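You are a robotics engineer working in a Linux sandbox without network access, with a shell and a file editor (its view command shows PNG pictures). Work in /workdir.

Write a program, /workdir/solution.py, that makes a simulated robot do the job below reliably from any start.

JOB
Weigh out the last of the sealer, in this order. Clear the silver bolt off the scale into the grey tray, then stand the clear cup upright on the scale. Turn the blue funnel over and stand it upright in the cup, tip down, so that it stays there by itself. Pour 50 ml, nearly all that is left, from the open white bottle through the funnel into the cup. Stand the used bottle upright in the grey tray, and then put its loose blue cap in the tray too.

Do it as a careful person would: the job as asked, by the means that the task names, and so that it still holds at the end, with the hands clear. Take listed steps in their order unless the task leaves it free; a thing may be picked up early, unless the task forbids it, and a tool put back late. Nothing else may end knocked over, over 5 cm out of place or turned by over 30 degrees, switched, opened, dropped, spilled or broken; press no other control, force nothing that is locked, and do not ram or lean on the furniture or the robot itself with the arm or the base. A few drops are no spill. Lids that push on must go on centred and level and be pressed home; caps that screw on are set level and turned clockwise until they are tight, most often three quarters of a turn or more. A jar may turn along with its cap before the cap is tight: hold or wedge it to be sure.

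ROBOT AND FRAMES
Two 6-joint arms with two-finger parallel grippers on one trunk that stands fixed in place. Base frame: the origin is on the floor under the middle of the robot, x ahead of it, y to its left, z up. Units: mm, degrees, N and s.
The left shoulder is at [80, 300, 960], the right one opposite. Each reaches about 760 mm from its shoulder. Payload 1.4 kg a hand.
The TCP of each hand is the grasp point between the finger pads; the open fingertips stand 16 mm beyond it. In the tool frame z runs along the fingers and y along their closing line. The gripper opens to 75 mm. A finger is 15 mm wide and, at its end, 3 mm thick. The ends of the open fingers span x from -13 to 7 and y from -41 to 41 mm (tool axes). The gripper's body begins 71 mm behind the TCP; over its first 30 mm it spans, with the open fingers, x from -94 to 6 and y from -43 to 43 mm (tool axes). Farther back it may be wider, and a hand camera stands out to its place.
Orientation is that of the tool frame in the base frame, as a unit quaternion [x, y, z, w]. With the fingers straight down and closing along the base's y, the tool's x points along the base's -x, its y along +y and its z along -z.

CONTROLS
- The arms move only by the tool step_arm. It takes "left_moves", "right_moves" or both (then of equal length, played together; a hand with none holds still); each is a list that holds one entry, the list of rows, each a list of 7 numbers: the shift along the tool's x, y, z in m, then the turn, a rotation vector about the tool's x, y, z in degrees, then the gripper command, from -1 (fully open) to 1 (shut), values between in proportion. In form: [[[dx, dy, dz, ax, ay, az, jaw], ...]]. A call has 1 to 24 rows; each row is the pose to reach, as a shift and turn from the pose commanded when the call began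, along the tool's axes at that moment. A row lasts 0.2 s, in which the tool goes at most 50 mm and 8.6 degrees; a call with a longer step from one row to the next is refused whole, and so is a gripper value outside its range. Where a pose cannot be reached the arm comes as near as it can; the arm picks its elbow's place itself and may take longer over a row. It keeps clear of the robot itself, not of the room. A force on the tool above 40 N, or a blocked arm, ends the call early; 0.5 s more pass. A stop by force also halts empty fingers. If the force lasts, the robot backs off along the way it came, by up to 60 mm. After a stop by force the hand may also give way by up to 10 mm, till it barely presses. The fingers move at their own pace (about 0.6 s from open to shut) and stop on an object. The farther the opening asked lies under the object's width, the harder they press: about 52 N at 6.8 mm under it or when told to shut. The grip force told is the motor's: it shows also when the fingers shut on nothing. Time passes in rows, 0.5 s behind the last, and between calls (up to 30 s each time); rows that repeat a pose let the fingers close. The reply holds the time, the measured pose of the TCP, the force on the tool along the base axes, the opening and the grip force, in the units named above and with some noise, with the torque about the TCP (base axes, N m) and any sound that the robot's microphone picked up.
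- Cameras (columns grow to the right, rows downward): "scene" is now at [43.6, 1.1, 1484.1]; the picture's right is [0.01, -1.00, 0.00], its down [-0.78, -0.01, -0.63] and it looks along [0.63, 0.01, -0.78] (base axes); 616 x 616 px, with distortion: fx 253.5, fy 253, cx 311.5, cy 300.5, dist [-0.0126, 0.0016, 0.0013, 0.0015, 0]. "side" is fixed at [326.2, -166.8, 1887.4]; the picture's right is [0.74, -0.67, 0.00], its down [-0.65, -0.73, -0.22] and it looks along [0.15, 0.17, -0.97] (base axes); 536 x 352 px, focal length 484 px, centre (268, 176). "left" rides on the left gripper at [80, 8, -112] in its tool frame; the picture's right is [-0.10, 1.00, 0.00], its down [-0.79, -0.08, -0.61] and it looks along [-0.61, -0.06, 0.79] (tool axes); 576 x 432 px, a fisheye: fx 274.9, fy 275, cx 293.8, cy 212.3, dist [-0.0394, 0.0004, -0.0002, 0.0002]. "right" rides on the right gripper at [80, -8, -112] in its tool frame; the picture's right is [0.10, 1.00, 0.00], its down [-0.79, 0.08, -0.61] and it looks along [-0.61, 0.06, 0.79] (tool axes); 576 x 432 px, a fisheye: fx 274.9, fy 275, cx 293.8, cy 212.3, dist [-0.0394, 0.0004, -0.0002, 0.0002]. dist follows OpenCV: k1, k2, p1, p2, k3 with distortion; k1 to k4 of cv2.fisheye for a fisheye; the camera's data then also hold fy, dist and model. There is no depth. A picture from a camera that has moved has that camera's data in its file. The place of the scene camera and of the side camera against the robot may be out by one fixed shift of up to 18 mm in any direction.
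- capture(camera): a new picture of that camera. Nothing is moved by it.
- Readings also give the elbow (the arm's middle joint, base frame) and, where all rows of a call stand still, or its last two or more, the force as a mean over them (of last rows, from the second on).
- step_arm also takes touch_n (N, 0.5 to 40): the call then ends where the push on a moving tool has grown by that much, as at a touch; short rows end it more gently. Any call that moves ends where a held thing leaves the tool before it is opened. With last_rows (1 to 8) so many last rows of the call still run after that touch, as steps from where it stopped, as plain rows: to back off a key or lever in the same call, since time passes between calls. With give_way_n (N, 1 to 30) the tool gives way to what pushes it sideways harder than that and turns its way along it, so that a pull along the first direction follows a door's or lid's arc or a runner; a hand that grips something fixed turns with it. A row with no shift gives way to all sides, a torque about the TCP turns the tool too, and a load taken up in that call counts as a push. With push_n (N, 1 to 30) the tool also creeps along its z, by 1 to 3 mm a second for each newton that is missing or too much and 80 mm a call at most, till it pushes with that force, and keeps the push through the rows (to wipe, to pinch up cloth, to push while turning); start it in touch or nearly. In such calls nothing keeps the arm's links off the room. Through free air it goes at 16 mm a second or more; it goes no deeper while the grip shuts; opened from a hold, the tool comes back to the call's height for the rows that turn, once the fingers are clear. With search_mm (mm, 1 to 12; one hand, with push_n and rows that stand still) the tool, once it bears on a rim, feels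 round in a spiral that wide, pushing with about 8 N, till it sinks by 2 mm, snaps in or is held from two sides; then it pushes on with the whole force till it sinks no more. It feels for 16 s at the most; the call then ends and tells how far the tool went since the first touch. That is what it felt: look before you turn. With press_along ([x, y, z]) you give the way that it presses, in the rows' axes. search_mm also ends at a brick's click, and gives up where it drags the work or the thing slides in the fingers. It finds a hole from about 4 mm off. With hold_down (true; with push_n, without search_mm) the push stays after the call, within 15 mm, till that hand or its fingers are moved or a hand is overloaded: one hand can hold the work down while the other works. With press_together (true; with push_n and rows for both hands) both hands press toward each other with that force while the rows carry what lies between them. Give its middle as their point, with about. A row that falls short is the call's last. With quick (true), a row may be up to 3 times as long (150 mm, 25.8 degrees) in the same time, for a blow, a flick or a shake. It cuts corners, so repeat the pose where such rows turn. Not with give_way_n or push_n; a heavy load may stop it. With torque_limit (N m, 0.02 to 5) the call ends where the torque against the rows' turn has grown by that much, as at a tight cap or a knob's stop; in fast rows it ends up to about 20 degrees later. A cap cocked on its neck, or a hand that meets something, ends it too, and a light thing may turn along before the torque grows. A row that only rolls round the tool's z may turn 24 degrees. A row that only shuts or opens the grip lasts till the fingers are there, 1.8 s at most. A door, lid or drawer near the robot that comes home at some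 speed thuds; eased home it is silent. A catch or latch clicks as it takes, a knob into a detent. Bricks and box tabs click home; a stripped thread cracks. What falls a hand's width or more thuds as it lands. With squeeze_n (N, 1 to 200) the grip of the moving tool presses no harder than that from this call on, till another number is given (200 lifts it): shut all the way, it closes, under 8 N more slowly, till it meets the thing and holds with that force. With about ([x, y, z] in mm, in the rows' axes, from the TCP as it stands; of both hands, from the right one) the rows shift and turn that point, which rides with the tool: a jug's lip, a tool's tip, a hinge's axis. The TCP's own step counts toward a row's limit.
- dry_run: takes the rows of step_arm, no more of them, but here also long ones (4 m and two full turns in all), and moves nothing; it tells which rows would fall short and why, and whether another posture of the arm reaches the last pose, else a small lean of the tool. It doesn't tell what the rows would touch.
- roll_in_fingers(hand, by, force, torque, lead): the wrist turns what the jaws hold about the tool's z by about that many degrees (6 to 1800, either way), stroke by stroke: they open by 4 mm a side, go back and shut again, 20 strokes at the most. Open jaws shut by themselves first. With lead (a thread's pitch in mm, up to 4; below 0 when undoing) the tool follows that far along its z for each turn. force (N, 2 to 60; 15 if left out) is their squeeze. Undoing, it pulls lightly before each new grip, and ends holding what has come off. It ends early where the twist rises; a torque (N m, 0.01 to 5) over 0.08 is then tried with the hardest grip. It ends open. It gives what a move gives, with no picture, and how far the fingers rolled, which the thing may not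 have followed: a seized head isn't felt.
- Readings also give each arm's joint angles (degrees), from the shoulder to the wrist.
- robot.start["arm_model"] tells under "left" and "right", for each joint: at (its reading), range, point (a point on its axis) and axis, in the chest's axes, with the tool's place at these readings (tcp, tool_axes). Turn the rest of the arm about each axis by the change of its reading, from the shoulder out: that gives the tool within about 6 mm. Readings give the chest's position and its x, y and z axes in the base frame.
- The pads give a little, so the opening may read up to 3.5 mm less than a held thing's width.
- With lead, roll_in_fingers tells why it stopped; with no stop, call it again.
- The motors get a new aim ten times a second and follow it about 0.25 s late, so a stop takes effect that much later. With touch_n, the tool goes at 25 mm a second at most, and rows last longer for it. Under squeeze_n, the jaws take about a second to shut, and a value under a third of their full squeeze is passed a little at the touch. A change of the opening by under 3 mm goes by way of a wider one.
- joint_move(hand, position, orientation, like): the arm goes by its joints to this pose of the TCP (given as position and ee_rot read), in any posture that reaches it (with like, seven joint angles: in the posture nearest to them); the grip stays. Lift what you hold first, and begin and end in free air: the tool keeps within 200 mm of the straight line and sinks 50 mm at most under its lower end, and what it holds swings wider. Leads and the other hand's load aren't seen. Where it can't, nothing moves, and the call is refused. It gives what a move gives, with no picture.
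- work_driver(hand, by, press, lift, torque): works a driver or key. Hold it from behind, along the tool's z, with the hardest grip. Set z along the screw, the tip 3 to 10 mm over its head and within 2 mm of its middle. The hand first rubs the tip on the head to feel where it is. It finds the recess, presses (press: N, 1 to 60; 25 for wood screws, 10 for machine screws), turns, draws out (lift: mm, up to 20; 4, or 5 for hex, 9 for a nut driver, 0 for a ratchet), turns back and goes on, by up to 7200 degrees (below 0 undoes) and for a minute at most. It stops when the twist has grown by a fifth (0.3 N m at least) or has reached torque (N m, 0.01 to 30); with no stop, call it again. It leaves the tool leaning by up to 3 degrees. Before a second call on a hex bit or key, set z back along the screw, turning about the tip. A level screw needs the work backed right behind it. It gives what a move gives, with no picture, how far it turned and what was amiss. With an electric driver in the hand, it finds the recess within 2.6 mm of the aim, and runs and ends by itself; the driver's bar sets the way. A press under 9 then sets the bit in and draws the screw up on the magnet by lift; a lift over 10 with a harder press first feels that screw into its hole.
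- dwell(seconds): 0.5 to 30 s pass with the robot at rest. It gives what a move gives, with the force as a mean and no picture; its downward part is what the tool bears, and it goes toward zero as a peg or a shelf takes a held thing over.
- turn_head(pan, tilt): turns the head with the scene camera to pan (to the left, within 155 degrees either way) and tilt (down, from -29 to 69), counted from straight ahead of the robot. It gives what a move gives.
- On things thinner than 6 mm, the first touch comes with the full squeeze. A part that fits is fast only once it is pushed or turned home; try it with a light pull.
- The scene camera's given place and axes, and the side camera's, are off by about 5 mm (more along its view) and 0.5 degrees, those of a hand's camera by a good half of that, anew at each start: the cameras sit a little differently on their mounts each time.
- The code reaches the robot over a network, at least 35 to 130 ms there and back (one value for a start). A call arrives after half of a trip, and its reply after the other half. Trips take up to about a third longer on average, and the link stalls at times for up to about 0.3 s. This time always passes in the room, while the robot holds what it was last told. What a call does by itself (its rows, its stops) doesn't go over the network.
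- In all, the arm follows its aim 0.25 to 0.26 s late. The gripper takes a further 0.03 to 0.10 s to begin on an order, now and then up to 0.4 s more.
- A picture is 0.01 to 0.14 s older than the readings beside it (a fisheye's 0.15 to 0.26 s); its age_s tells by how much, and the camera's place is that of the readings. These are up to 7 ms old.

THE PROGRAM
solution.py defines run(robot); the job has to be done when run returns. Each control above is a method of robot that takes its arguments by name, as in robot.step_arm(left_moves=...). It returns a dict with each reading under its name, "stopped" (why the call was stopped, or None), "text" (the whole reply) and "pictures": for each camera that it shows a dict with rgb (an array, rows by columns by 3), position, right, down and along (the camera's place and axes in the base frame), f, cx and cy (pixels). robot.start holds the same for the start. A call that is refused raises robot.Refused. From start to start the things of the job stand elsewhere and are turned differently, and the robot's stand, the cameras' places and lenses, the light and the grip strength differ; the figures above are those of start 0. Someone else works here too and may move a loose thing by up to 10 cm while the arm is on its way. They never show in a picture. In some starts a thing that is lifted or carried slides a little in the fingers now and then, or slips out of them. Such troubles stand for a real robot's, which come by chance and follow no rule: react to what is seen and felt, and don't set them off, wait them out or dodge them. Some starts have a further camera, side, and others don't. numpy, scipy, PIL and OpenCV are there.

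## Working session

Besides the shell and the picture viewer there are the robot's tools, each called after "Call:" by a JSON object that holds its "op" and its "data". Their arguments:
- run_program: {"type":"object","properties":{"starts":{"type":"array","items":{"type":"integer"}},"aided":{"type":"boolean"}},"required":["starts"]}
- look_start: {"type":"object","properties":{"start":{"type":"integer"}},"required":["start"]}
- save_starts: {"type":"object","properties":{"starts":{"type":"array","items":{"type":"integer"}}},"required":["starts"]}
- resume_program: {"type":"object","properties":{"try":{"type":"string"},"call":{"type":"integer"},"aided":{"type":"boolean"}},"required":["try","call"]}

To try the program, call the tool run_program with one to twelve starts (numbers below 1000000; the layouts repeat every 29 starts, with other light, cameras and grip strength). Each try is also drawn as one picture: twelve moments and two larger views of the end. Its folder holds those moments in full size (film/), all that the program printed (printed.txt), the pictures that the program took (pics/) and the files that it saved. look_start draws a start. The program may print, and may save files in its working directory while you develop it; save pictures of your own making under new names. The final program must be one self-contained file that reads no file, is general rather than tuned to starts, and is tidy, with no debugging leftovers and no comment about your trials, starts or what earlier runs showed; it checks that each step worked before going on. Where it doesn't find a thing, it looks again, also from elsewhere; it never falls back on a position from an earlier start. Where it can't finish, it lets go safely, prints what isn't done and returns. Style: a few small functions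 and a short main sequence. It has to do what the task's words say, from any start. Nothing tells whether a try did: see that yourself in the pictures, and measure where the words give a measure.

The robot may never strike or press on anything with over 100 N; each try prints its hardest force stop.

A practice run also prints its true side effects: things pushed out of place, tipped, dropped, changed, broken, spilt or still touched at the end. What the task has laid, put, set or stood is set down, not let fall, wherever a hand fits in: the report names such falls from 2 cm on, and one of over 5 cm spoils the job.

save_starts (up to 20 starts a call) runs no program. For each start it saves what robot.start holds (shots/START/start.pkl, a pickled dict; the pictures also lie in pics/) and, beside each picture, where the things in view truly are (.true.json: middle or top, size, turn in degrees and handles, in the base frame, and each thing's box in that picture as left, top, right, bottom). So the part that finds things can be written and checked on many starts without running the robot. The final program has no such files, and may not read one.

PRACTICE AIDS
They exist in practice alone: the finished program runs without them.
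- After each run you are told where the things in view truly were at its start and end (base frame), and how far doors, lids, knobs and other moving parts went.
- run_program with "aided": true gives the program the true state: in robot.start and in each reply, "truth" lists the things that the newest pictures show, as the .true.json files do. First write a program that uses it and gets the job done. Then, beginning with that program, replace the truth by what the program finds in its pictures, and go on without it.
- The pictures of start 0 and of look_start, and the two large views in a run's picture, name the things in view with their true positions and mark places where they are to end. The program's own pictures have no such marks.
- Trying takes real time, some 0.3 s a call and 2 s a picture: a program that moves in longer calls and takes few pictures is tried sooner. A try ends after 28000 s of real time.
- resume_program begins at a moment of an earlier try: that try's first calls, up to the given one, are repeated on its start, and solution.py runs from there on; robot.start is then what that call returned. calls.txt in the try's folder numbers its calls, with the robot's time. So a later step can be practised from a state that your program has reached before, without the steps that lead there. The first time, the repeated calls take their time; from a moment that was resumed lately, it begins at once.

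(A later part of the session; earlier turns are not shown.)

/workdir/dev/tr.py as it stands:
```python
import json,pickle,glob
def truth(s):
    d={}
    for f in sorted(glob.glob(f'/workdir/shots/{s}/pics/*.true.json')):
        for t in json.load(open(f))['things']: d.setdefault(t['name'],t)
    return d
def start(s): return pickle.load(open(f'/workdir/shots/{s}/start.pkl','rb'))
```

```bash
cd /workdir/dev; python3 -c "
from tr import *
for s in range(40):
    a=start(s); p=a['pictures']
    print(s,a['left_position'],a['right_position'],a['chest position'],a['head pan, tilt'],p['scene']['position'],p['scene']['f'],p['scene']['rgb'].shape,p['left']['f'],p['left']['rgb'].shape,list(p), p['side']['position'] if 'side' in p else None)
"
```

```text
0 [397.8, 300.6, 885.2] [306.2, -302.0, 884.2] [-0.0, -0.1, 960.2] [0.7, 51.0] [4.3600e+01 1.1000e+00 1.4841e+03] 253.5 (616, 616, 3) 274.9 (432, 576, 3) ['scene', 'right', 'left', 'side'] [ 326.2 -166.8 1887.4]
1 [398.6, 301.1, 884.9] [495.7, -302.8, 882.8] [-0.2, -0.1, 960.1] [-0.3, 53.3] [ 4.0800e+01 -4.0000e-01  1.4805e+03] 298.7 (616, 616, 3) 274.9 (432, 576, 3) ['scene', 'right', 'left', 'side'] [ 138.3   53.1 1811.4]
2 [397.5, 297.5, 886.9] [398.2, -303.2, 885.6] [0.1, 0.1, 960.2] [-1.3, 57.8] [  34.6   -1.8 1474. ] 333.8 (616, 616, 3) 274.9 (432, 576, 3) ['scene', 'right', 'left', 'side'] [ 318.1 -101.5 1900. ]
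3 [398.8, 299.6, 885.4] [396.9, -299.8, 884.5] [0.0, 0.1, 960.0] [-8.1, 64.2] [  24.3  -10.  1465.4] 292.9 (616, 616, 3) 274.9 (432, 576, 3) ['scene', 'right', 'left', 'side'] [1030.4 -403.9 1620.9]
4 [399.7, 299.3, 885.1] [397.3, -301.6, 884.2] [-0.0, 0.1, 960.1] [-1.2, 55.0] [  38.4   -1.8 1477.9] 302.4 (616, 616, 3) 274.9 (432, 576, 3) ['scene', 'right', 'left', 'side'] [ 225.7  -80.3 1898.8]
5 [394.7, 297.9, 888.6] [394.0, -299.6, 884.4] [-0.1, -0.3, 959.9] [-8.2, 52.9] [  40.3  -12.4 1481.1] 273.6 (616, 616, 3) 274.9 (432, 576, 3) ['scene', 'right', 'left', 'side'] [  71.7 -390.1 2192.9]
6 [399.3, 298.1, 886.5] [498.0, -300.5, 885.7] [0.1, -0.1, 959.9] [-0.3, 53.8] [ 4.0100e+01 -4.0000e-01  1.4799e+03] 314.8 (616, 616, 3) 274.9 (432, 576, 3) ['scene', 'right', 'left', 'side'] [  95.7    4.  2227.2]
7 [306.7, 300.5, 884.8] [397.9, -303.1, 884.5] [-0.1, 0.1, 960.2] [9.8, 50.4] [  43.    15.5 1485. ] 283.9 (616, 616, 3) 274.9 (432, 576, 3) ['scene', 'right', 'left', 'side'] [ 170.9  196.4 1844. ]
8 [396.7, 297.0, 884.9] [396.8, -299.2, 884.4] [-0.1, -0.0, 960.1] [2.3, 63.2] [  26.5    3.  1466.6] 262.0 (616, 616, 3) 274.9 (432, 576, 3) ['scene', 'right', 'left', 'side'] [ 288.8 -160.  1875.6]
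9 [307.0, 298.0, 885.1] [394.3, -302.9, 884.5] [-0.0, 0.1, 960.2] [-3.1, 59.0] [  32.8   -4.3 1472.3] 267.7 (616, 616, 3) 274.9 (432, 576, 3) ['scene', 'right', 'left', 'side'] [ 166.6  -48.9 1890.6]
10 [393.8, 300.1, 889.4] [397.7, -300.3, 884.4] [-0.0, -0.2, 959.9] [11.8, 52.9] [  39.4   17.9 1481.1] 259.7 (616, 616, 3) 274.9 (432, 576, 3) ['scene', 'right', 'left', 'side'] [ 201.8 -161.7 1813.4]
11 [399.1, 300.1, 885.4] [393.6, -296.6, 884.8] [-0.1, -0.2, 959.9] [-7.1, 43.5] [  51.4  -12.2 1496.3] 260.1 (616, 616, 3) 274.9 (432, 576, 3) ['scene', 'right', 'left', 'side'] [ 247.5  192.4 1874.8]
12 [397.3, 300.9, 885.1] [393.7, -299.7, 884.5] [0.0, 0.0, 959.8] [-2.9, 42.3] [  53.2   -5.1 1498.5] 279.2 (616, 616, 3) 274.9 (432, 576, 3) ['scene', 'right', 'left', 'side'] [ 340.6   45.5 1879.3]
13 [304.7, 302.5, 886.3] [397.2, -300.5, 884.3] [-0.0, 0.1, 960.1] [5.6, 62.2] [  27.7    7.3 1468. ] 247.8 (616, 616, 3) 274.9 (432, 576, 3) ['scene', 'right', 'left', 'side'] [ 131.2  -13.8 1857.1]
14 [398.4, 303.1, 884.9] [393.8, -297.5, 884.3] [0.1, -0.1, 960.0] [7.2, 66.9] [  20.3    8.4 1462.2] 245.6 (616, 616, 3) 274.9 (432, 576, 3) ['scene', 'right', 'left', 'side'] [ 210.   -36.  1815.1]
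15 [396.5, 300.6, 886.7] [303.7, -301.1, 884.7] [0.0, 0.1, 960.1] [-2.8, 64.3] [  24.8   -3.4 1465.3] 314.4 (616, 616, 3) 274.9 (432, 576, 3) ['scene', 'right', 'left', 'side'] [ 175.9 -165.1 1909.6]
16 [307.5, 299.9, 884.1] [397.7, -303.4, 884.1] [0.1, 0.0, 959.9] [2.0, 60.8] [  30.1    2.7 1469.8] 326.7 (616, 616, 3) 274.9 (432, 576, 3) ['scene', 'right', 'left', 'side'] [ 213.5   40.  1876.7]
17 [397.1, 302.1, 885.5] [303.7, -297.7, 884.3] [-0.1, 0.1, 960.1] [-2.4, 45.8] [  49.5   -4.1 1492.4] 290.4 (616, 616, 3) 274.9 (432, 576, 3) ['scene', 'right', 'left', 'side'] [ 233.   163.2 1842.4]
18 [398.1, 302.6, 885.1] [397.9, -302.5, 884.6] [-0.2, -0.1, 960.1] [-4.0, 50.3] [  44.3   -6.4 1485.3] 257.6 (616, 616, 3) 274.9 (432, 576, 3) ['scene', 'right', 'left', 'side'] [ 333.3   -2.8 1896.5]
19 [396.8, 302.1, 885.4] [397.6, -299.7, 884.5] [-0.1, -0.1, 960.0] [-0.2, 55.6] [ 3.760e+01 -4.000e-01  1.477e+03] 333.0 (616, 616, 3) 274.9 (432, 576, 3) ['scene', 'right', 'left', 'side'] [ 204.6 -127.9 1807.5]
20 [397.1, 300.5, 885.5] [397.6, -297.5, 884.5] [-0.1, 0.0, 959.9] [-5.5, 49.1] [  45.5   -8.9 1487.1] 322.2 (616, 616, 3) 274.9 (432, 576, 3) ['scene', 'right', 'left', 'side'] [  30.    13.5 1844.4]
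21 [304.4, 300.5, 885.2] [397.7, -299.9, 884.4] [-0.1, -0.1, 960.0] [1.7, 52.8] [  41.3    2.5 1481.2] 260.3 (616, 616, 3) 274.9 (432, 576, 3) ['scene', 'right', 'left', 'side'] [ 263.  -224.8 1882.2]
22 [397.0, 299.6, 885.0] [306.5, -299.2, 884.2] [0.1, -0.0, 960.0] [1.3, 53.1] [  40.9    2.  1480.8] 263.0 (616, 616, 3) 274.9 (432, 576, 3) ['scene', 'right', 'left', 'side'] [ 275.8  103.8 1868.3]
23 [397.6, 303.0, 884.9] [396.8, -297.3, 884.4] [0.0, 0.1, 959.9] [-4.2, 58.0] [  34.    -5.9 1473.6] 281.2 (616, 616, 3) 274.9 (432, 576, 3) ['scene', 'right', 'left', 'side'] [ 174.2  -62.5 1898.8]
24 [396.7, 297.6, 885.2] [396.9, -303.5, 884.1] [-0.1, 0.2, 959.9] [4.5, 60.6] [  30.3    6.1 1470.1] 270.8 (616, 616, 3) 274.9 (432, 576, 3) ['scene', 'right', 'left', 'side'] [ 234.2 -159.7 1874.9]
25 [397.7, 298.2, 884.0] [396.7, -298.3, 884.3] [-0.0, 0.0, 960.3] [-13.3, 47.4] [  45.4  -21.6 1489.8] 274.4 (616, 616, 3) 274.9 (432, 576, 3) ['scene', 'right', 'left', 'side'] [ 279.  -164.2 1941.9]
26 [397.7, 297.2, 886.5] [398.7, -299.5, 885.3] [0.0, -0.0, 959.9] [0.4, 60.0] [3.1400e+01 6.0000e-01 1.4709e+03] 267.0 (616, 616, 3) 274.9 (432, 576, 3) ['scene', 'right', 'left', 'side'] [ 257.3 -102.2 1909.4]
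27 [396.9, 302.6, 884.8] [397.2, -299.6, 884.2] [-0.1, -0.1, 960.1] [-9.5, 58.9] [  32.   -13.  1472.4] 305.8 (616, 616, 3) 274.9 (432, 576, 3) ['scene', 'right', 'left', 'side'] [  24.1 -454.  2184.5]
28 [398.4, 298.3, 884.2] [496.1, -300.8, 884.1] [-0.0, -0.1, 960.2] [-2.2, 63.4] [  26.3   -2.8 1466.5] 250.7 (616, 616, 3) 274.9 (432, 576, 3) ['scene', 'right', 'left', 'side'] [ 151.9  -73.2 1894.7]
29 [397.7, 301.5, 885.5] [306.3, -298.9, 884.4] [0.1, -0.0, 960.0] [-2.4, 51.9] [  42.4   -3.7 1482.7] 301.5 (616, 616, 3) 274.9 (432, 576, 3) ['scene', 'right', 'left', 'side'] [ 339.  -169.3 1889.2]
30 [398.4, 298.0, 885.3] [496.2, -298.9, 883.6] [0.0, -0.3, 960.0] [-5.5, 46.6] [  48.4   -9.2 1491.2] 305.4 (616, 616, 3) 274.9 (432, 576, 3) ['scene', 'right', 'left', 'side'] [ -64.1    2.7 2111.3]
31 [397.5, 301.4, 886.9] [398.2, -303.2, 885.7] [-0.1, 0.0, 960.0] [0.2, 59.7] [3.1900e+01 4.0000e-01 1.4713e+03] 314.4 (616, 616, 3) 274.9 (432, 576, 3) ['scene', 'right', 'left', 'side'] [ 341.9 -328.2 1858.2]
32 [398.6, 299.5, 884.9] [397.0, -303.0, 884.0] [0.1, 0.0, 960.0] [-10.2, 52.1] [  40.8  -15.6 1482.3] 300.3 (616, 616, 3) 274.9 (432, 576, 3) ['scene', 'right', 'left', 'side'] [ -18.3 -248.3 2224.4]
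33 [399.4, 297.3, 885.7] [397.5, -300.4, 884.7] [-0.1, 0.2, 959.9] [2.5, 65.8] [  22.4    3.  1463.5] 302.9 (616, 616, 3) 274.9 (432, 576, 3) ['scene', 'right', 'left', 'side'] [ 219.3  -16.7 1901.1]
34 [396.2, 298.0, 888.1] [394.0, -299.8, 884.4] [0.1, -0.0, 960.2] [-0.9, 48.5] [ 4.6600e+01 -1.4000e+00  1.4879e+03] 254.1 (616, 616, 3) 274.9 (432, 576, 3) ['scene', 'right', 'left', 'side'] [1063.7  271.  1590.4]
35 [399.5, 301.5, 887.0] [496.9, -300.4, 886.3] [-0.2, -0.0, 959.9] [0.6, 63.1] [2.6700e+01 8.0000e-01 1.4668e+03] 273.0 (616, 616, 3) 274.9 (432, 576, 3) ['scene', 'right', 'left', 'side'] [ 277.5   23.3 1908.8]
36 [307.7, 300.8, 885.2] [397.6, -303.1, 884.4] [0.1, 0.1, 960.1] [4.0, 55.6] [  37.4    5.9 1477.1] 288.8 (616, 616, 3) 274.9 (432, 576, 3) ['scene', 'right', 'left', 'side'] [ 2.7210e+02 -1.7000e+00  1.8865e+03]
37 [396.5, 301.9, 884.7] [397.2, -302.7, 884.4] [0.1, -0.1, 960.1] [4.0, 63.8] [  25.6    5.  1466. ] 285.2 (616, 616, 3) 274.9 (432, 576, 3) ['scene', 'right', 'left', 'side'] [ 235.5 -185.5 1860.1]
38 [306.9, 299.3, 885.7] [394.7, -300.5, 884.7] [-0.1, -0.0, 960.0] [0.1, 52.9] [4.1200e+01 1.0000e-01 1.4811e+03] 280.2 (616, 616, 3) 274.9 (432, 576, 3) ['scene', 'right', 'left', 'side'] [ 234.4   94.9 1902.2]
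39 [393.5, 300.3, 890.1] [397.2, -299.6, 884.5] [-0.0, 0.2, 960.0] [4.1, 43.2] [  52.1    7.  1496.8] 253.0 (616, 616, 3) 274.9 (432, 576, 3) ['scene', 'right', 'left', 'side'] [ 226.    10.9 1837.2]
```

```bash
cd /workdir/dev; cat > geo.py <<'E'
import numpy as np, cv2
def project(p, P):
    P=np.atleast_2d(np.asarray(P,float))-np.asarray(p['position'])
    R=np.array([p['right'],p['down'],p['along']])
    c=P@R.T
    f=p['f'];fy=p.get('fy',f)
    d=p.get('dist')
    if p.get('model')=='fisheye':
        r=np.hypot(c[:,0],c[:,1])+1e-9; th=np.arctan2(r,c[:,2])
        td=th*(1+d[0]*th**2+d[1]*th**4+d[2]*th**6+d[3]*th**8)
        x=c[:,0]/r*td;y=c[:,1]/r*td
    else:
        x=c[:,0]/c[:,2];y=c[:,1]/c[:,2]
        if d is not None:
            r2=x*x+y*y;k=1+d[0]*r2+d[1]*r2**2+d[4]*r2**3
            x,y=x*k+2*d[2]*x*y+d[3]*(r2+2*x*x),y*k+d[2]*(r2+2*y*y)+2*d[3]*x*y
    return np.c_[p['cx']+f*x,p['cy']+fy*y]
E
python3 -c "
from tr import *; from geo import *
ims=[]
for s in [0,2,3,7,14,20]:
    p=start(s)['pictures']['scene']; t=truth(s)
    c=project(p,np.array(t['kitchen scale']['centre'])+[-50,-60,0])[0].astype(int)
    im=cv2.getRectSubPix(p['rgb'],(300,170),(float(c[0]),float(c[1])))
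    ims.append(cv2.resize(im,None,fx=3,fy=3,interpolation=cv2.INTER_CUBIC))
cv2.imwrite('a.png',np.vstack([np.hstack(ims[i:i+2]) for i in (0,2,4)])[:,:,::-1])
"
```

```text
(no output)
```

View /workdir/dev/a.png

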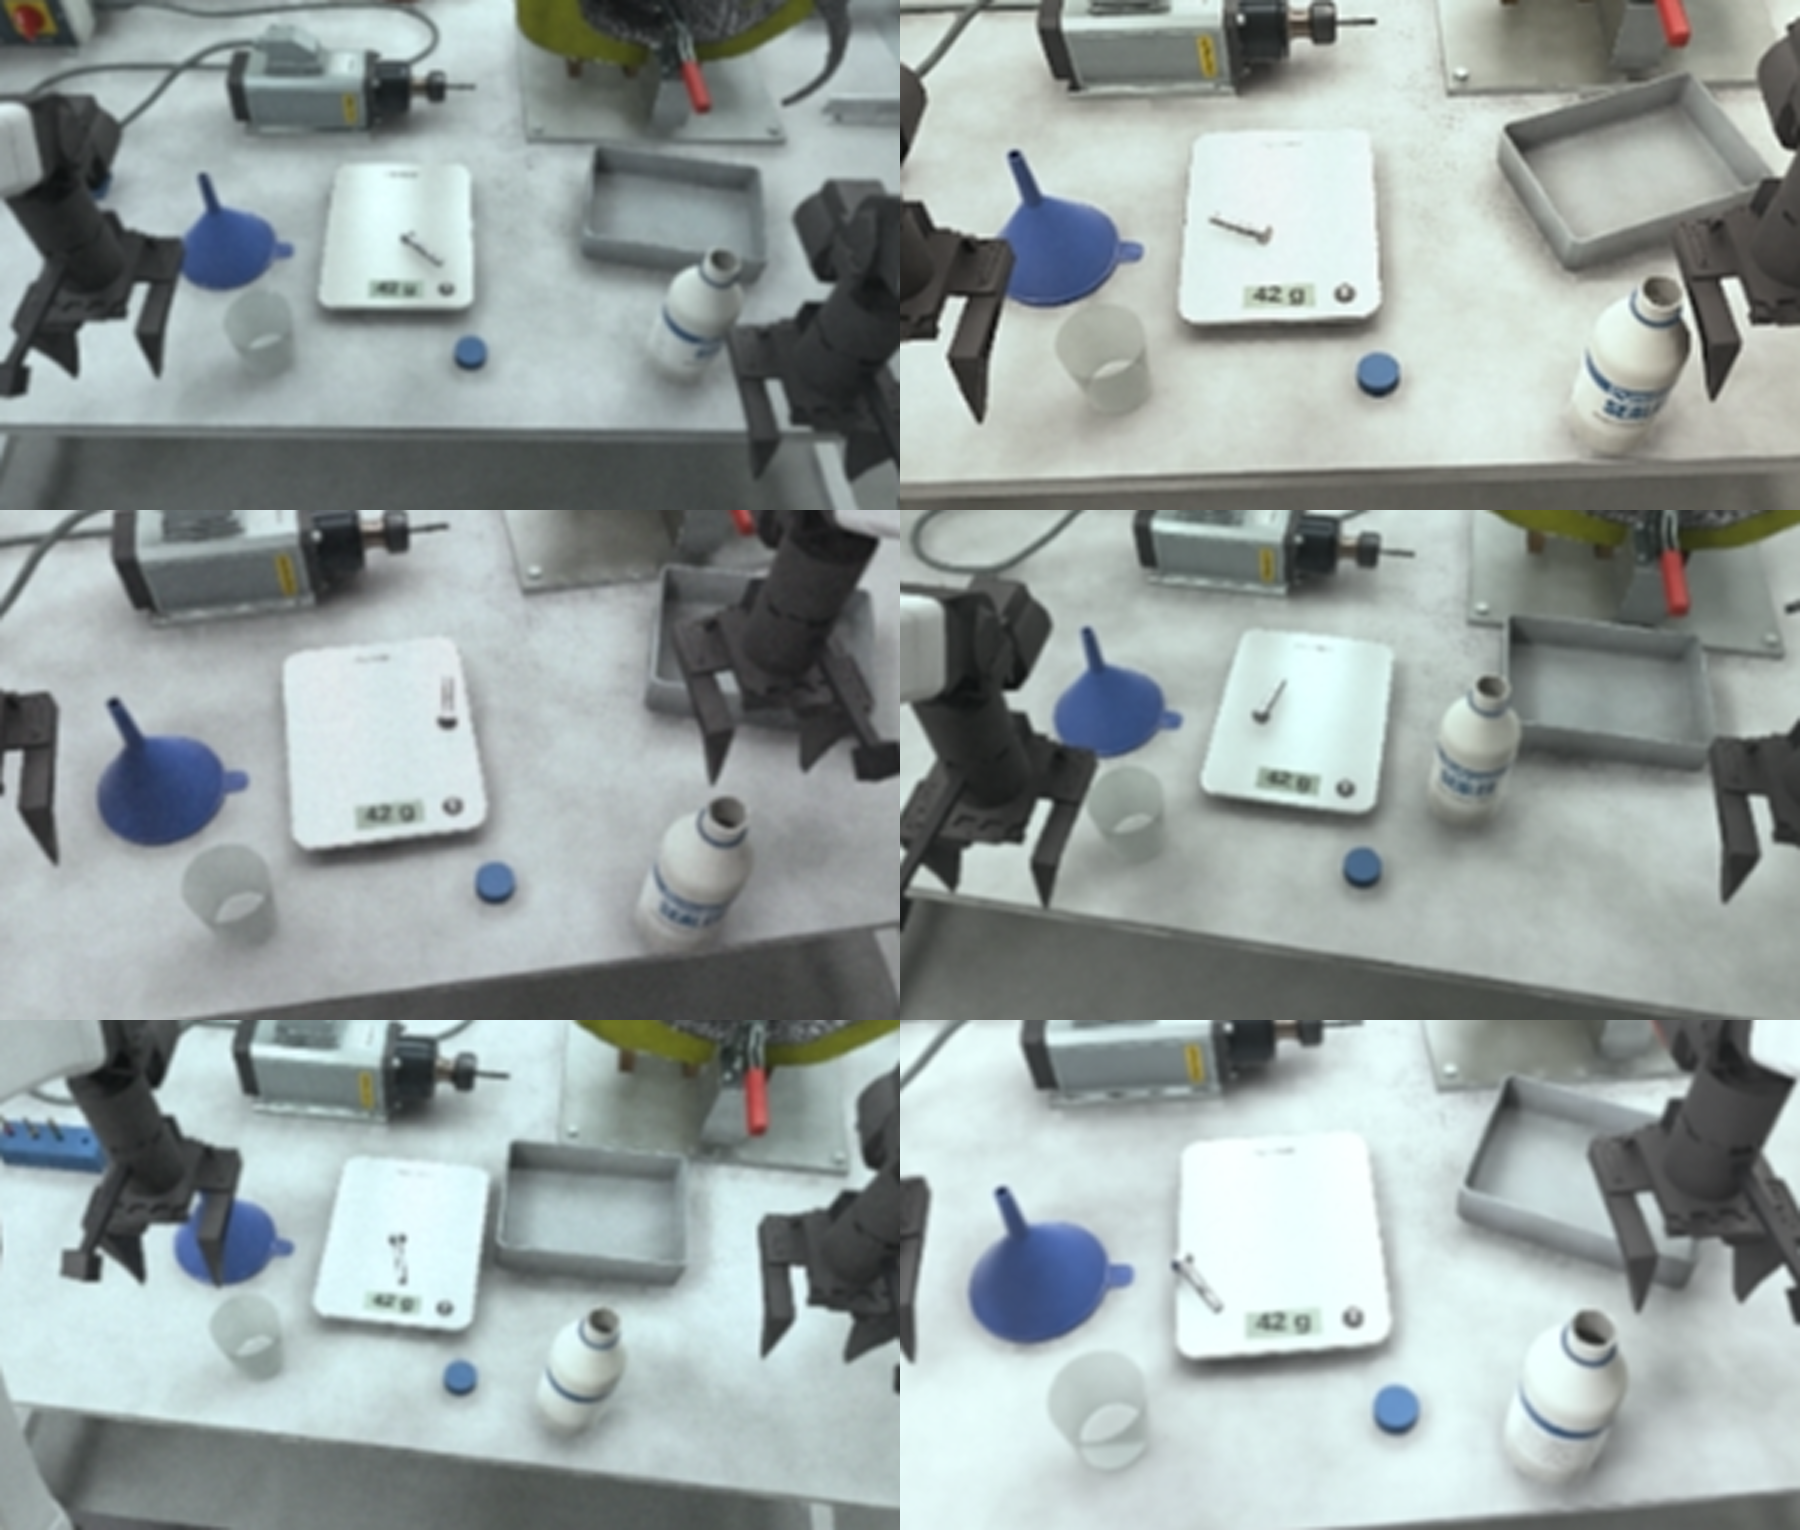

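```bash
cd /workdir/dev; cat > kin.py <<'E'
import numpy as np
from scipy.spatial.transform import Rotation as Rot

UPPER, FORE, BEND, WRIST = 264.0, 252.3, 13.76, 74.0
HAND = np.array([44.0, 0.0, 166.5])
LIMITS = np.array([[-140, 140], [-88, 118], [2, 175], [-88, 88], [-88, 88], [-118, 118]], float)
SIDE = {"left": 1, "right": -1}


def turn(axis, degrees):
    c, s = np.cos(np.radians(degrees)), np.sin(np.radians(degrees))
    return np.array({"x": [[1, 0, 0], [0, c, -s], [0, s, c]], "y": [[c, 0, s], [0, 1, 0], [-s, 0, c]],
                     "z": [[c, -s, 0], [s, c, 0], [0, 0, 1]]}[axis])


def pose(p=(0, 0, 0), R=np.eye(3)):
    T = np.eye(4)
    T[:3, :3], T[:3, 3] = R, p
    return T


def aim(heading, pitch, roll=0.0):
    """Tool axes with the fingers toward heading, pitch degrees below level."""
    return turn("z", heading) @ turn("y", 90 + pitch) @ turn("z", roll)


def forward(side, q):
    up = np.array([0, 0, 1.0])
    base = turn("z", q[0])
    elbow = np.array([60, 300 * SIDE[side], 960]) + base @ ([20, 0, 0] + UPPER * turn("y", q[1]) @ up)
    wrist = elbow + FORE * base @ turn("y", q[1] + q[2] - BEND) @ up
    link = base @ turn("y", q[1] + q[2] + q[3])
    R = link @ turn("x", q[4]) @ turn("z", q[5])
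    return pose(wrist + WRIST * link @ up + R @ HAND, R)


def inverse(side, T):
    R = T[:3, :3]
    w = T[:3, 3] - R @ HAND - [60, 300 * SIDE[side], 960]
    q0 = np.degrees(np.arctan2(w[1], w[0]))
    M = turn("z", -q0) @ R
    pitch = np.degrees(np.arctan2(M[0, 2], M[2, 2]))
    pitch += 360 * (pitch < -45)
    q4, q5 = np.degrees([-np.arcsin(np.clip(M[1, 2], -1, 1)), np.arctan2(M[1, 0], M[1, 1])])
    r = np.hypot(w[0], w[1]) - 20 - WRIST * np.sin(np.radians(pitch))
    h = w[2] - WRIST * np.cos(np.radians(pitch))
    c = (r * r + h * h - UPPER ** 2 - FORE ** 2) / (2 * UPPER * FORE)
    if abs(c) > 1:
        return None
    e = np.arccos(c)
    q1 = np.degrees(np.arctan2(r, h) - np.arctan2(FORE * np.sin(e), UPPER + FORE * c))
    q2 = np.degrees(e) + BEND
    return np.array([q0, q1, q2, pitch - q1 - q2, q4, q5])


def slack(side, T):
    """Degrees left to the nearest joint limit or to a stretched elbow."""
    q = inverse(side, T)
    if q is None:
        return -90.0
    return min((q - LIMITS[:, 0]).min(), (LIMITS[:, 1] - q).min(), q[2] - BEND - 10)
E
python3 -c "
from tr import *; from kin import *
np.set_printoptions(precision=2,suppress=True)
for s in [0,1,5,7]:
  a=start(s)
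  for side in SIDE:
    T=pose(a[side+'_position'],Rot.from_quat(a[side+'_ee_rot']).as_matrix())
    q=inverse(side,T); print(side,q,a['arm_model'][side]['at'],forward(side,q)[:3,3]-T[:3,3])
"
```

```text
left [-0.05 26.77 93.08 60.03 -0.23  0.29] [0.06, 26.76, 0.0, 93.14, 59.97, 90.28, -0.22] [-0.  0.  0.]
right [ -0.16   7.88 118.41  53.49   0.34  -0.39] [-0.15, 7.95, 0.0, 118.36, 53.49, 90.33, -0.34] [-0.  0. -0.]
left [ 0.32 26.64 93.29 59.62  0.35  0.31] [-0.32, 26.65, 0.0, 93.3, 59.59, 89.67, -0.35] [ 0. -0.  0.]
right [-0.25 52.29 51.12 76.93  0.23 -0.25] [-0.25, 52.31, 0.0, 51.09, 76.97, 90.24, -0.27] [-0.  0.  0.]
left [-0.18 26.55 92.73 61.29  0.46  0.39] [0.26, 26.55, 0.0, 92.78, 61.27, 89.63, -0.3] [ 0. -0. -0.]
right [ 0.26 26.76 93.43 60.5   0.34 -0.19] [0.24, 26.78, 0.0, 93.44, 60.46, 90.35, -0.24] [ 0.  0. -0.]
left [  0.31   7.82 118.3   53.54   0.35   0.2 ] [-0.24, 7.92, 0.0, 118.27, 53.53, 89.74, -0.19] [-0.  0.  0.]
right [-0.28 26.73 93.29 59.75  0.46 -0.17] [-0.29, 26.78, 0.0, 93.28, 59.75, 90.37, -0.24] [-0.  0.  0.]
```

```bash
cd /workdir/dev; cat > xbase.py <<'E'

import pickle, time, cv2
np.set_printoptions(precision=1, suppress=True, linewidth=200)
LOG = []

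class Arm:
    def __init__(self, robot, side):
        self.robot, self.side = robot, side
        self.read(robot.start)
        self.cmd, self.jaw = self.T.copy(), 75.0

    def read(self, r):
        s = self.side
        self.r = r
        self.T = pose(r[s + "_position"], Rot.from_quat(r[s + "_ee_rot"]).as_matrix())
        self.gap, self.force = r[s + "_finger_gap"], np.array(r[s + "_ft_force"])

    def play(self, poses, jaw=None, **kw):
        if jaw is not None: self.jaw = jaw
        for i in range(0, len(poses), 24):
            rows = []
            for T in poses[i:i + 24]:
                D = np.linalg.inv(self.cmd) @ T
                rows.append([*map(float, D[:3, 3] / 1000), *map(float, Rot.from_matrix(D[:3, :3]).as_rotvec(degrees=True)), float(1 - self.jaw / 37.5)])
            r = self.robot.step_arm(**{self.side + "_moves": [rows]}, **kw)
            self.read(r)
            self.cmd = T
            if r["stopped"]:
                print("STOP", r["text"])
                self.cmd = self.T.copy()
                return r
        return r

    def line(self, T, mm=30, deg=7, **kw):
        A = self.cmd
        v = Rot.from_matrix(A[:3, :3].T @ T[:3, :3]).as_rotvec()
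        d = T[:3, 3] - A[:3, 3]
        n = int(max(np.linalg.norm(d) / mm, np.degrees(np.linalg.norm(v)) / deg)) + 1
        ps = [pose(A[:3, 3] + d * k / n, A[:3, :3] @ Rot.from_rotvec(v * k / n).as_matrix()) for k in range(1, n + 1)]
        r = self.play(ps, **kw)
        print(self.side, "to", T[:3, 3], "slack %.0f" % min(slack(self.side, P) for P in ps), "err", self.T[:3, 3] - T[:3, 3], Rot.from_matrix(self.T[:3, :3] @ T[:3, :3].T).as_rotvec(degrees=True), "F", self.force, "gap", self.gap, "t", r["clock"])
        return r

def shot(robot, cam, tag):
    r = robot.capture(camera=cam)
    LOG.append((tag, cam, dict(r)))
    pickle.dump(LOG, open("log.pkl", "wb"))
    return r
E
cat > x1.py <<'E'

def run(robot):
    L, R = Arm(robot, "left"), Arm(robot, "right")
    for a in (L, R):
        r = a.line(pose(a.cmd[:3, 3] + [0, 0, 160], aim(0, 70)))
        print(r["text"], list(r), list(r["pictures"]))
        a.line(pose([330, 450 * SIDE[a.side], 1060], aim(25 * SIDE[a.side], 70)))
    r = robot.turn_head(pan=0, tilt=55)
    print(r["text"], list(r["pictures"]))
    r = shot(robot, "scene", "park")
    print(r["text"], r.get("truth"))
    for a, ps in ((L, [([440, 200, 1000], -15, 75), ([440, 190, 920], -15, 60), ([520, 120, 1000], -25, 55), ([560, 80, 900], -25, 55), ([380, 100, 1020], -30, 75), ([430, 30, 1000], -40, 60)]),
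                  (R, [([380, -260, 1030], 8, 80), ([560, -270, 1010], 5, 55), ([430, -60, 1020], 35, 70), ([440, -45, 880], 35, 70), ([540, -10, 890], 35, 55), ([380, -100, 1020], 30, 75)])):
        for i, (p, h, pt) in enumerate(ps):
            a.line(pose(p, aim(h, pt)))
            robot.dwell(seconds=0.5)
            r = shot(robot, a.side, f"{a.side}{i}")
            a.read(r); print("   after dwell", a.T[:3, 3] - a.cmd[:3, 3], a.force)
            shot(robot, "scene", f"{a.side}{i}")
        a.line(pose([330, 450 * SIDE[a.side], 1060], aim(25 * SIDE[a.side], 70)))
    L.line(pose([450, 30, 1150], aim(-90, 0)))
    R.line(pose([380, -60, 1100], aim(45, 20)))
    for c in ("left", "right", "scene", "side"): shot(robot, c, "mutual0")
    L.line(pose([520, 100, 1150], aim(0, 0)))
    R.line(pose([400, -60, 1100], aim(90, 30)))
    for c in ("left", "right", "scene", "side"): shot(robot, c, "mutual1")
    L.line(L.cmd, jaw=0)
    for c in ("left", "right", "scene", "side"): shot(robot, c, "mutual2")
E
cat kin.py xbase.py x1.py > ../solution.py
```

```text
(no output)
```

Call:
{"op": "run_program", "data": {"starts": [0], "aided": true}}

```text
start 0: the program crashed; ended at 12 s after 9 calls; force stops 0; side effects: none; picture: runs/003_start0/film.png
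truly, at the start (base frame, mm): bolt middle [585.0, 22.0, 827.0], turned -134.0 degrees; scrap tray middle [646.0, -270.0, 822.0], turned -101.0 degrees; mixing cup middle [460.0, 180.0, 835.0], turned -90.0 degrees; kitchen scale pan top [638.0, 50.0, 818.0], turned -90.0 degrees; funnel middle [600.0, 240.0, 862.0], turned -90.0 degrees; laminate sealer bottle middle [459.0, -245.0, 884.0], turned -52.0 degrees; lid middle [460.0, -30.0, 808.0], turned -90.0 degrees; kitchen scale tare button middle [534.0, -5.0, 819.0], slid to -0.0 (shut 0.0, open 2.0); kitchen scale middle [620.0, 50.0, 809.0], turned -90.0 degrees; thick router burr middle [700.0, 465.0, 833.0], turned -90.0 degrees; burr stand middle [700.0, 480.0, 815.0], turned -90.0 degrees; slim router burr middle [700.0, 495.0, 833.0], turned -90.0 degrees; medium router burr middle [700.0, 525.0, 833.0], turned -90.0 degrees
truly, at the end (base frame, mm): bolt middle [585.0, 22.0, 827.0], turned -134.0 degrees; scrap tray middle [646.0, -270.0, 822.0], turned -101.0 degrees; mixing cup middle [460.0, 180.0, 835.0], turned -90.0 degrees; kitchen scale pan top [638.0, 50.0, 818.0], turned -90.0 degrees; funnel middle [600.0, 240.0, 862.0], turned -90.0 degrees; laminate sealer bottle middle [459.0, -245.0, 884.0], turned -52.0 degrees; lid middle [460.0, -30.0, 808.0], turned -90.0 degrees; kitchen scale tare button middle [534.0, -5.0, 819.0], slid to -0.0 (shut 0.0, open 2.0); kitchen scale middle [620.0, 50.0, 809.0], turned -90.0 degrees; thick router burr middle [700.0, 465.0, 833.0], turned -90.0 degrees; burr stand middle [700.0, 480.0, 815.0], turned -90.0 degrees; slim router burr middle [700.0, 495.0, 833.0], turned -90.0 degrees; spindle tool middle [840.0, 141.0, 867.0], turned 0.0 degrees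; medium router burr middle [700.0, 525.0, 833.0], turned -90.0 degrees
truly, parts that move: kitchen scale tare button slides from 0 (shut) to 2 (open) mm: -0 at the start, -0 to -0 on the way, -0 at the end
ue: [0.0, -0.03, 0.03]
right_finger_gap: 74.9
right_gripper_force: 0.0
right_joint angles: [-28.7, 1.5, 0.0, 84.8, 73.6, 88.9, -3.9]
right_elbow: [84.1, -313.0, 1224.1]
chest position: [-0.0, -0.1, 960.2]
chest axes: [[1.0, 0.0, 0.0], [0.0, 1.0, 0.0], [0.0, 0.0, 1.0]]
head pan, tilt: [0.1, 55.1] []
taken [{'name': 'bolt', 'centre': [585.0, 22.0, 827.0], 'size': [58.0, 20.0, 17.0], 'yaw': -134.0, 'tilt': 0, 'foot_top_z': [818.0, 835.0]}, {'name': 'scrap tray', 'centre': [646.0, -270.0, 822.0], 'size': [200.0, 150.0, 45.0], 'yaw': -101.0, 'tilt': 0, 'foot_top_z': [800.0, 845.0]}, {'name': 'mixing cup', 'centre': [460.0, 180.0, 835.0], 'size': [68.0, 66.0, 70.0], 'yaw': -90.0, 'tilt': 0, 'foot_top_z': [800.0, 870.0]}, {'name': 'kitchen scale pan', 'top': [638.0, 50.0, 818.0], 'size': [146.0, 140.0], 'yaw': -90.0}, {'name': 'funnel', 'centre': [600.0, 240.0, 862.0], 'size': [135.0, 115.0, 125.0], 'yaw': -90.0, 'tilt': 0, 'foot_top_z': [800.0, 925.0]}, {'name': 'laminate sealer bottle', 'centre': [459.0, -245.0, 884.0], 'size': [66.0, 66.0, 168.0], 'yaw': -52.0, 'tilt': 0, 'foot_top_z': [800.0, 968.0]}, {'name': 'lid', 'centre': [460.0, -30.0, 808.0], 'size': [34.0, 34.0, 16.0], 'yaw': -90.0, 'tilt': 0, 'foot_top_z': [800.0, 816.0]}, {'name': 'thick router burr', 'centre': [700.0, 465.0, 833.0], 'size': [9.0, 8.0, 50.0], 'yaw': -90.0, 'tilt': 0, 'foot_top_z': [808.0, 858.0]}, {'name': 'slim router burr', 'centre': [700.0, 495.0, 833.0], 'size': [8.0, 8.0, 50.0], 'yaw': -90.0, 'tilt': 0, 'foot_top_z': [808.0, 858.0]}, {'name': 'medium router burr', 'centre': [700.0, 525.0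, 833.0], 'size': [8.0, 8.0, 50.0], 'yaw': -90.0, 'tilt': 0, 'foot_top_z': [808.0, 858.0]}, {'name': 'burr stand', 'centre': [700.0, 480.0, 815.0], 'size': [124.0, 44.0, 30.0], 'yaw': -90.0, 'tilt': 0, 'foot_top_z': [800.0, 830.0]}]
left to [ 440.  200. 1000.] slack 15 err [-1.1  3.2  1.7] [ 0.1 -0.5  0.4] F [-8.9  2.5 -4.5] gap 74.9 t 11.2
Traceback (most recent call last):
  File "solution.py", line 127, in run
    a.read(r); print("   after dwell", a.T[:3, 3] - a.cmd[:3, 3], a.force)
    ~~~~~~^^^
  File "solution.py", line 76, in read
    self.T = pose(r[s + "_position"], Rot.from_quat(r[s + "_ee_rot"]).as_matrix())
                  ~^^^^^^^^^^^^^^^^^
KeyError: 'left_position'
```

```bash
cd /workdir/dev; head -22 ../runs/003_start0/printed.txt | cut -c1-700; python3 - <<'E'
s=open('xbase.py').read()
s=s.replace('LOG.append((tag, cam, dict(r)))','LOG.append((tag, cam, dict(r), {k: v for k, v in LAST[0].items() if k != "pictures"}))').replace('LOG = []','LOG = []; LAST = [None]').replace('self.r = r\n','self.r = LAST[0] = r\n')
open('xbase.py','w').write(s)
s=open('x1.py').read()
s=s.replace('robot.dwell(seconds=0.5)','a.read(robot.dwell(seconds=0.5))').replace('a.read(r); print','print').replace('print(r["text"], r.get("truth"))','').replace('print(r["text"], list(r["pictures"]))','').replace('print(r["text"], list(r), list(r["pictures"]))','')
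open('x1.py','w').write(s)
E
cat kin.py xbase.py x1.py > ../solution.py
```

```text
left to [ 397.8  300.6 1045.2] slack 17 err [ 1.2  0.1 -5.2] [0.2 0.7 0.2] F [ 0.  -0.4 -1.7] gap 74.9 t 1.8
clock: 1.8
left_position: [399.0, 300.7, 1040.0]
left_ee_rot: [-0.001, 0.986, 0.002, 0.168]
left_ft_force: [0.0, -0.4, -1.7]
left_ft_torque: [0.02, -0.01, 0.02]
left_finger_gap: 74.9
left_gripper_force: 0.0
left_joint angles: [0.0, 7.8, 0.0, 82.1, 70.7, 90.2, 0.1]
left_elbow: [116.1, 299.9, 1222.0]
right_position: [306.2, -302.1, 884.2]
right_ee_rot: [-0.002, 1.0, -0.003, 0.002]
right_ft_force: [0.5, -1.8, 0.6]
right_ft_torque: [0.04, -0.02, 0.03]
right_finger_gap: 74.9
right_gripper_force: 0.1
right_joint angles: [-0.2, 7.9, 0.0, 118.4, 53.5, 90.3, -0.3]
right_elbow: [116.0, -300.1, 1221.2]
left joints allow a turn about the tool's z of: [120.0, -120.0]
chest position: [-0.0, -0.1, 960.2]
chest axes: [[1.0, 0.0, 0.0], [0.0, 1.0, 0.0], [0.0, 0.0, 1.0]]
head pan, tilt: [0.7, 51.0] ['stopped', 'text', 'clock', 'left_position', 'left_ee_rot', 'left_ft_force', 'left_ft_torque', 'left_finger_gap', 'left_gripper_force', 'left_joint angles', 'left_elbow', 'right_position', 'right_ee_rot', 'right_ft_force', 'right_ft_torque', 'right_finger_gap', 'right_gripper_force', 'right_joint angles', 'right_elbow', "left joints allow a turn about the tool's z of", 'chest position', 'chest axes', 'head pan, tilt', 'truth', 'pictures'] []
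```

Call:
{"op": "run_program", "data": {"starts": [0], "aided": true}}

```text
start 0: the program ran to its end; ended at 69 s after 73 calls; force stops 0; side effects: none; picture: runs/004_start0/film.png
truly, at the start (base frame, mm): bolt middle [585.0, 22.0, 827.0], turned -134.0 degrees; scrap tray middle [646.0, -270.0, 822.0], turned -101.0 degrees; mixing cup middle [460.0, 180.0, 835.0], turned -90.0 degrees; kitchen scale pan top [638.0, 50.0, 818.0], turned -90.0 degrees; funnel middle [600.0, 240.0, 862.0], turned -90.0 degrees; laminate sealer bottle middle [459.0, -245.0, 884.0], turned -52.0 degrees; lid middle [460.0, -30.0, 808.0], turned -90.0 degrees; kitchen scale tare button middle [534.0, -5.0, 819.0], slid to -0.0 (shut 0.0, open 2.0); kitchen scale middle [620.0, 50.0, 809.0], turned -90.0 degrees; thick router burr middle [700.0, 465.0, 833.0], turned -90.0 degrees; burr stand middle [700.0, 480.0, 815.0], turned -90.0 degrees; slim router burr middle [700.0, 495.0, 833.0], turned -90.0 degrees; medium router burr middle [700.0, 525.0, 833.0], turned -90.0 degrees
truly, at the end (base frame, mm): bolt middle [585.0, 22.0, 827.0], turned -134.0 degrees; scrap tray middle [646.0, -270.0, 822.0], turned -101.0 degrees; mixing cup middle [494.0, 269.0, 835.0], turned -90.0 degrees; kitchen scale pan top [638.0, 50.0, 818.0], turned -90.0 degrees; funnel middle [600.0, 240.0, 862.0], turned -90.0 degrees; laminate sealer bottle middle [459.0, -245.0, 884.0], turned -52.0 degrees; lid middle [460.0, -30.0, 808.0], turned -90.0 degrees; kitchen scale tare button middle [534.0, -5.0, 819.0], slid to -0.0 (shut 0.0, open 2.0); kitchen scale middle [620.0, 50.0, 809.0], turned -90.0 degrees; spindle tool middle [840.0, 141.0, 867.0],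 turned 0.0 degrees; collet nut middle [840.0, 8.0, 850.0], turned 0.0 degrees; black router burr middle [840.0, -19.0, 850.0], turned 0.0 degrees
truly, parts that move: kitchen scale tare button slides from 0 (shut) to 2 (open) mm: -0 at the start, -0 to -0 on the way, -0 at the end; toggle clamp lever turns from 0 (shut) to 62 (open) degrees: -0 at the start, -0 to -0 on the way, -0 at the end; toggle clamp arm turns from -1 (shut) to 100 (open) degrees: 0 at the start, 0 to 0 on the way, 0 at the end
 -2.9]
left to [440. 190. 920.] slack 31 err [ 0.2  1.  -2.3] [0.3 0.6 0.1] F [3.1 0.5 0.5] gap 74.9 t 13.5
   after dwell [ 0.1  1.  -2.4] [ 3.7 -0.3  0.3]
left to [ 520.  120. 1000.] slack 40 err [-0.8  2.7  3.3] [ 0.1 -0.3  0.8] F [-7.3  2.  -3.7] gap 74.9 t 16.4
   after dwell [-0.5  2.5  3.4] [-5.3  3.2 -2.7]
left to [560.  80. 900.] slack 45 err [-3.4  2.5  3. ] [ 0.   0.4 -0.1] F [-9.5  6.  -1.3] gap 74.9 t 19.2
   after dwell [-2.8  2.   4.2] [-4.7  2.8 -0.5]
left to [ 380.  100. 1020.] slack 14 err [ 1.6 -0.9 -4.2] [0.2 0.8 0.1] F [ 1.1 -0.9 -1.2] gap 74.9 t 23.0
   after dwell [ 1.6 -1.  -4.2] [ 1.1 -1.  -1.4]
left to [ 430.   30. 1000.] slack 21 err [1.1 2.4 2.9] [ 0.1 -0.2  0.9] F [-5.   3.6 -2.2] gap 74.9 t 25.5
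   after dwell [1.1 2.3 3. ] [-2.6  2.  -1. ]
left to [ 330.  450. 1060.] slack 14 err [-0.8 -1.5  0. ] [ 0.  -0.1  0.2] F [2.5 0.2 1.7] gap 74.9 t 30.6
right to [ 380. -260. 1030.] slack 9 err [-0.1 -2.  -0.2] [ 0.1 -0.2 -0.1] F [-3.8 -0.9 -1.8] gap 74.9 t 32.6
   after dwell [ 0.  -2.  -0.2] [-2.5 -0.8 -2.7]
right to [ 560. -270. 1010.] slack 12 err [-4.1  2.   2.4] [-0.1  0.   0. ] F [-10.1  -0.2  -3.5] gap 74.9 t 36.0
   after dwell [-3.7  2.1  2.1] [-5.8 -0.5 -2.4]
right to [ 430.  -60. 1020.] slack 14 err [ 0.6 -2.7  0.8] [-0.1 -0.3  0.1] F [-8.1 -6.8 -6.3] gap 74.9 t 39.9
   after dwell [ 0.5 -2.7  1.5] [-4.1 -3.4 -3. ]
right to [440. -45. 880.] slack 21 err [ 3.  -1.   5.8] [ 0.4 -0.5  0.1] F [-0.6 -1.   2.4] gap 74.9 t 42.8
   after dwell [ 2.9 -1.1  5.8] [ 0.  -1.7  1. ]
right to [540. -10. 890.] slack 42 err [-2.3  1.4  2.9] [-0.1  0.1 -0.4] F [-9.2 -4.5 -1.9] gap 74.9 t 45.5
   after dwell [-2.2  1.4  3. ] [-6.1 -2.2 -1.5]
right to [ 380. -100. 1020.] slack 14 err [ 0.3 -0.6 -6.6] [-0.2  0.7  0.2] F [-2.3 -3.3 -3.8] gap 74.9 t 49.1
   after dwell [ 0.3 -0.6 -6.5] [-0.4 -0.2 -2.1]
right to [ 330. -450. 1060.] slack 14 err [-0.7 -0.9 -1.1] [-0.3  0.  -0.4] F [-3.1  3.3 -3.6] gap 74.9 t 53.4
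left to [ 450.   30. 1150.] slack 13 err [-0.9  1.9  0.5] [0.  0.  0.7] F [-3.1  0.3  0.4] gap 74.9 t 57.8
right to [ 380.  -60. 1100.] slack 17 err [-0.2 -1.9  3.1] [ 0.2  0.2 -0.6] F [ 1.3 -0.4  1.9] gap 74.9 t 61.2
left to [ 520.  100. 1150.] slack 20 err [-1.2  1.6 -0.8] [0.  0.3 0. ] F [-4.2  3.4 -3.1] gap 74.9 t 64.9
right to [ 400.  -60. 1100.] slack 25 err [-2.5 -0.1  0.5] [-0.1 -0.  -0.4] F [-9.   0.9 -4.8] gap 74.9 t 66.9
left to [ 520.  100. 1150.] slack 54 err [-1.   1.5  1.4] [-0.   0.  -0.2] F [-1.5  2.2 -1. ] gap 0.0 t 68.7
```

```bash
cd /workdir/dev; ls ../runs/004_start0; cat > view.py <<'E'
import pickle,cv2,numpy as np
def load(run): 
    import glob
    return pickle.load(open(glob.glob(f'/workdir/runs/{run:03d}_*/log.pkl')[0],'rb'))
def sheet(ims,cols,name='a.png',labels=None,scale=1):
    h=max(i.shape[0] for i in ims);w=max(i.shape[1] for i in ims)
    rows=-(-len(ims)//cols); S=np.zeros((rows*h,cols*w,3),np.uint8)
    for k,i in enumerate(ims):
        if i.ndim==2: i=np.dstack([i]*3)
        i=np.ascontiguousarray(i).copy()
        if labels: cv2.putText(i,str(labels[k]),(4,16),0,0.55,(255,255,0),2)
        S[k//cols*h:k//cols*h+i.shape[0],k%cols*w:k%cols*w+i.shape[1]]=i
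    if scale!=1: S=cv2.resize(S,None,fx=scale,fy=scale,interpolation=cv2.INTER_AREA if scale<1 else cv2.INTER_CUBIC)
    cv2.imwrite('/workdir/dev/'+name,S[:,:,::-1])
E
python3 -c "
from view import *
L=load(4)
e=[x for x in L if x[1] in('left','right') and 'mut' not in x[0]]
sheet([x[2]['pictures'][x[1]]['rgb'] for x in e],3,labels=[x[0] for x in e])
"
```

```text
calls.txt
film
film.png
log.pkl
pics
printed.txt
solution.py
```

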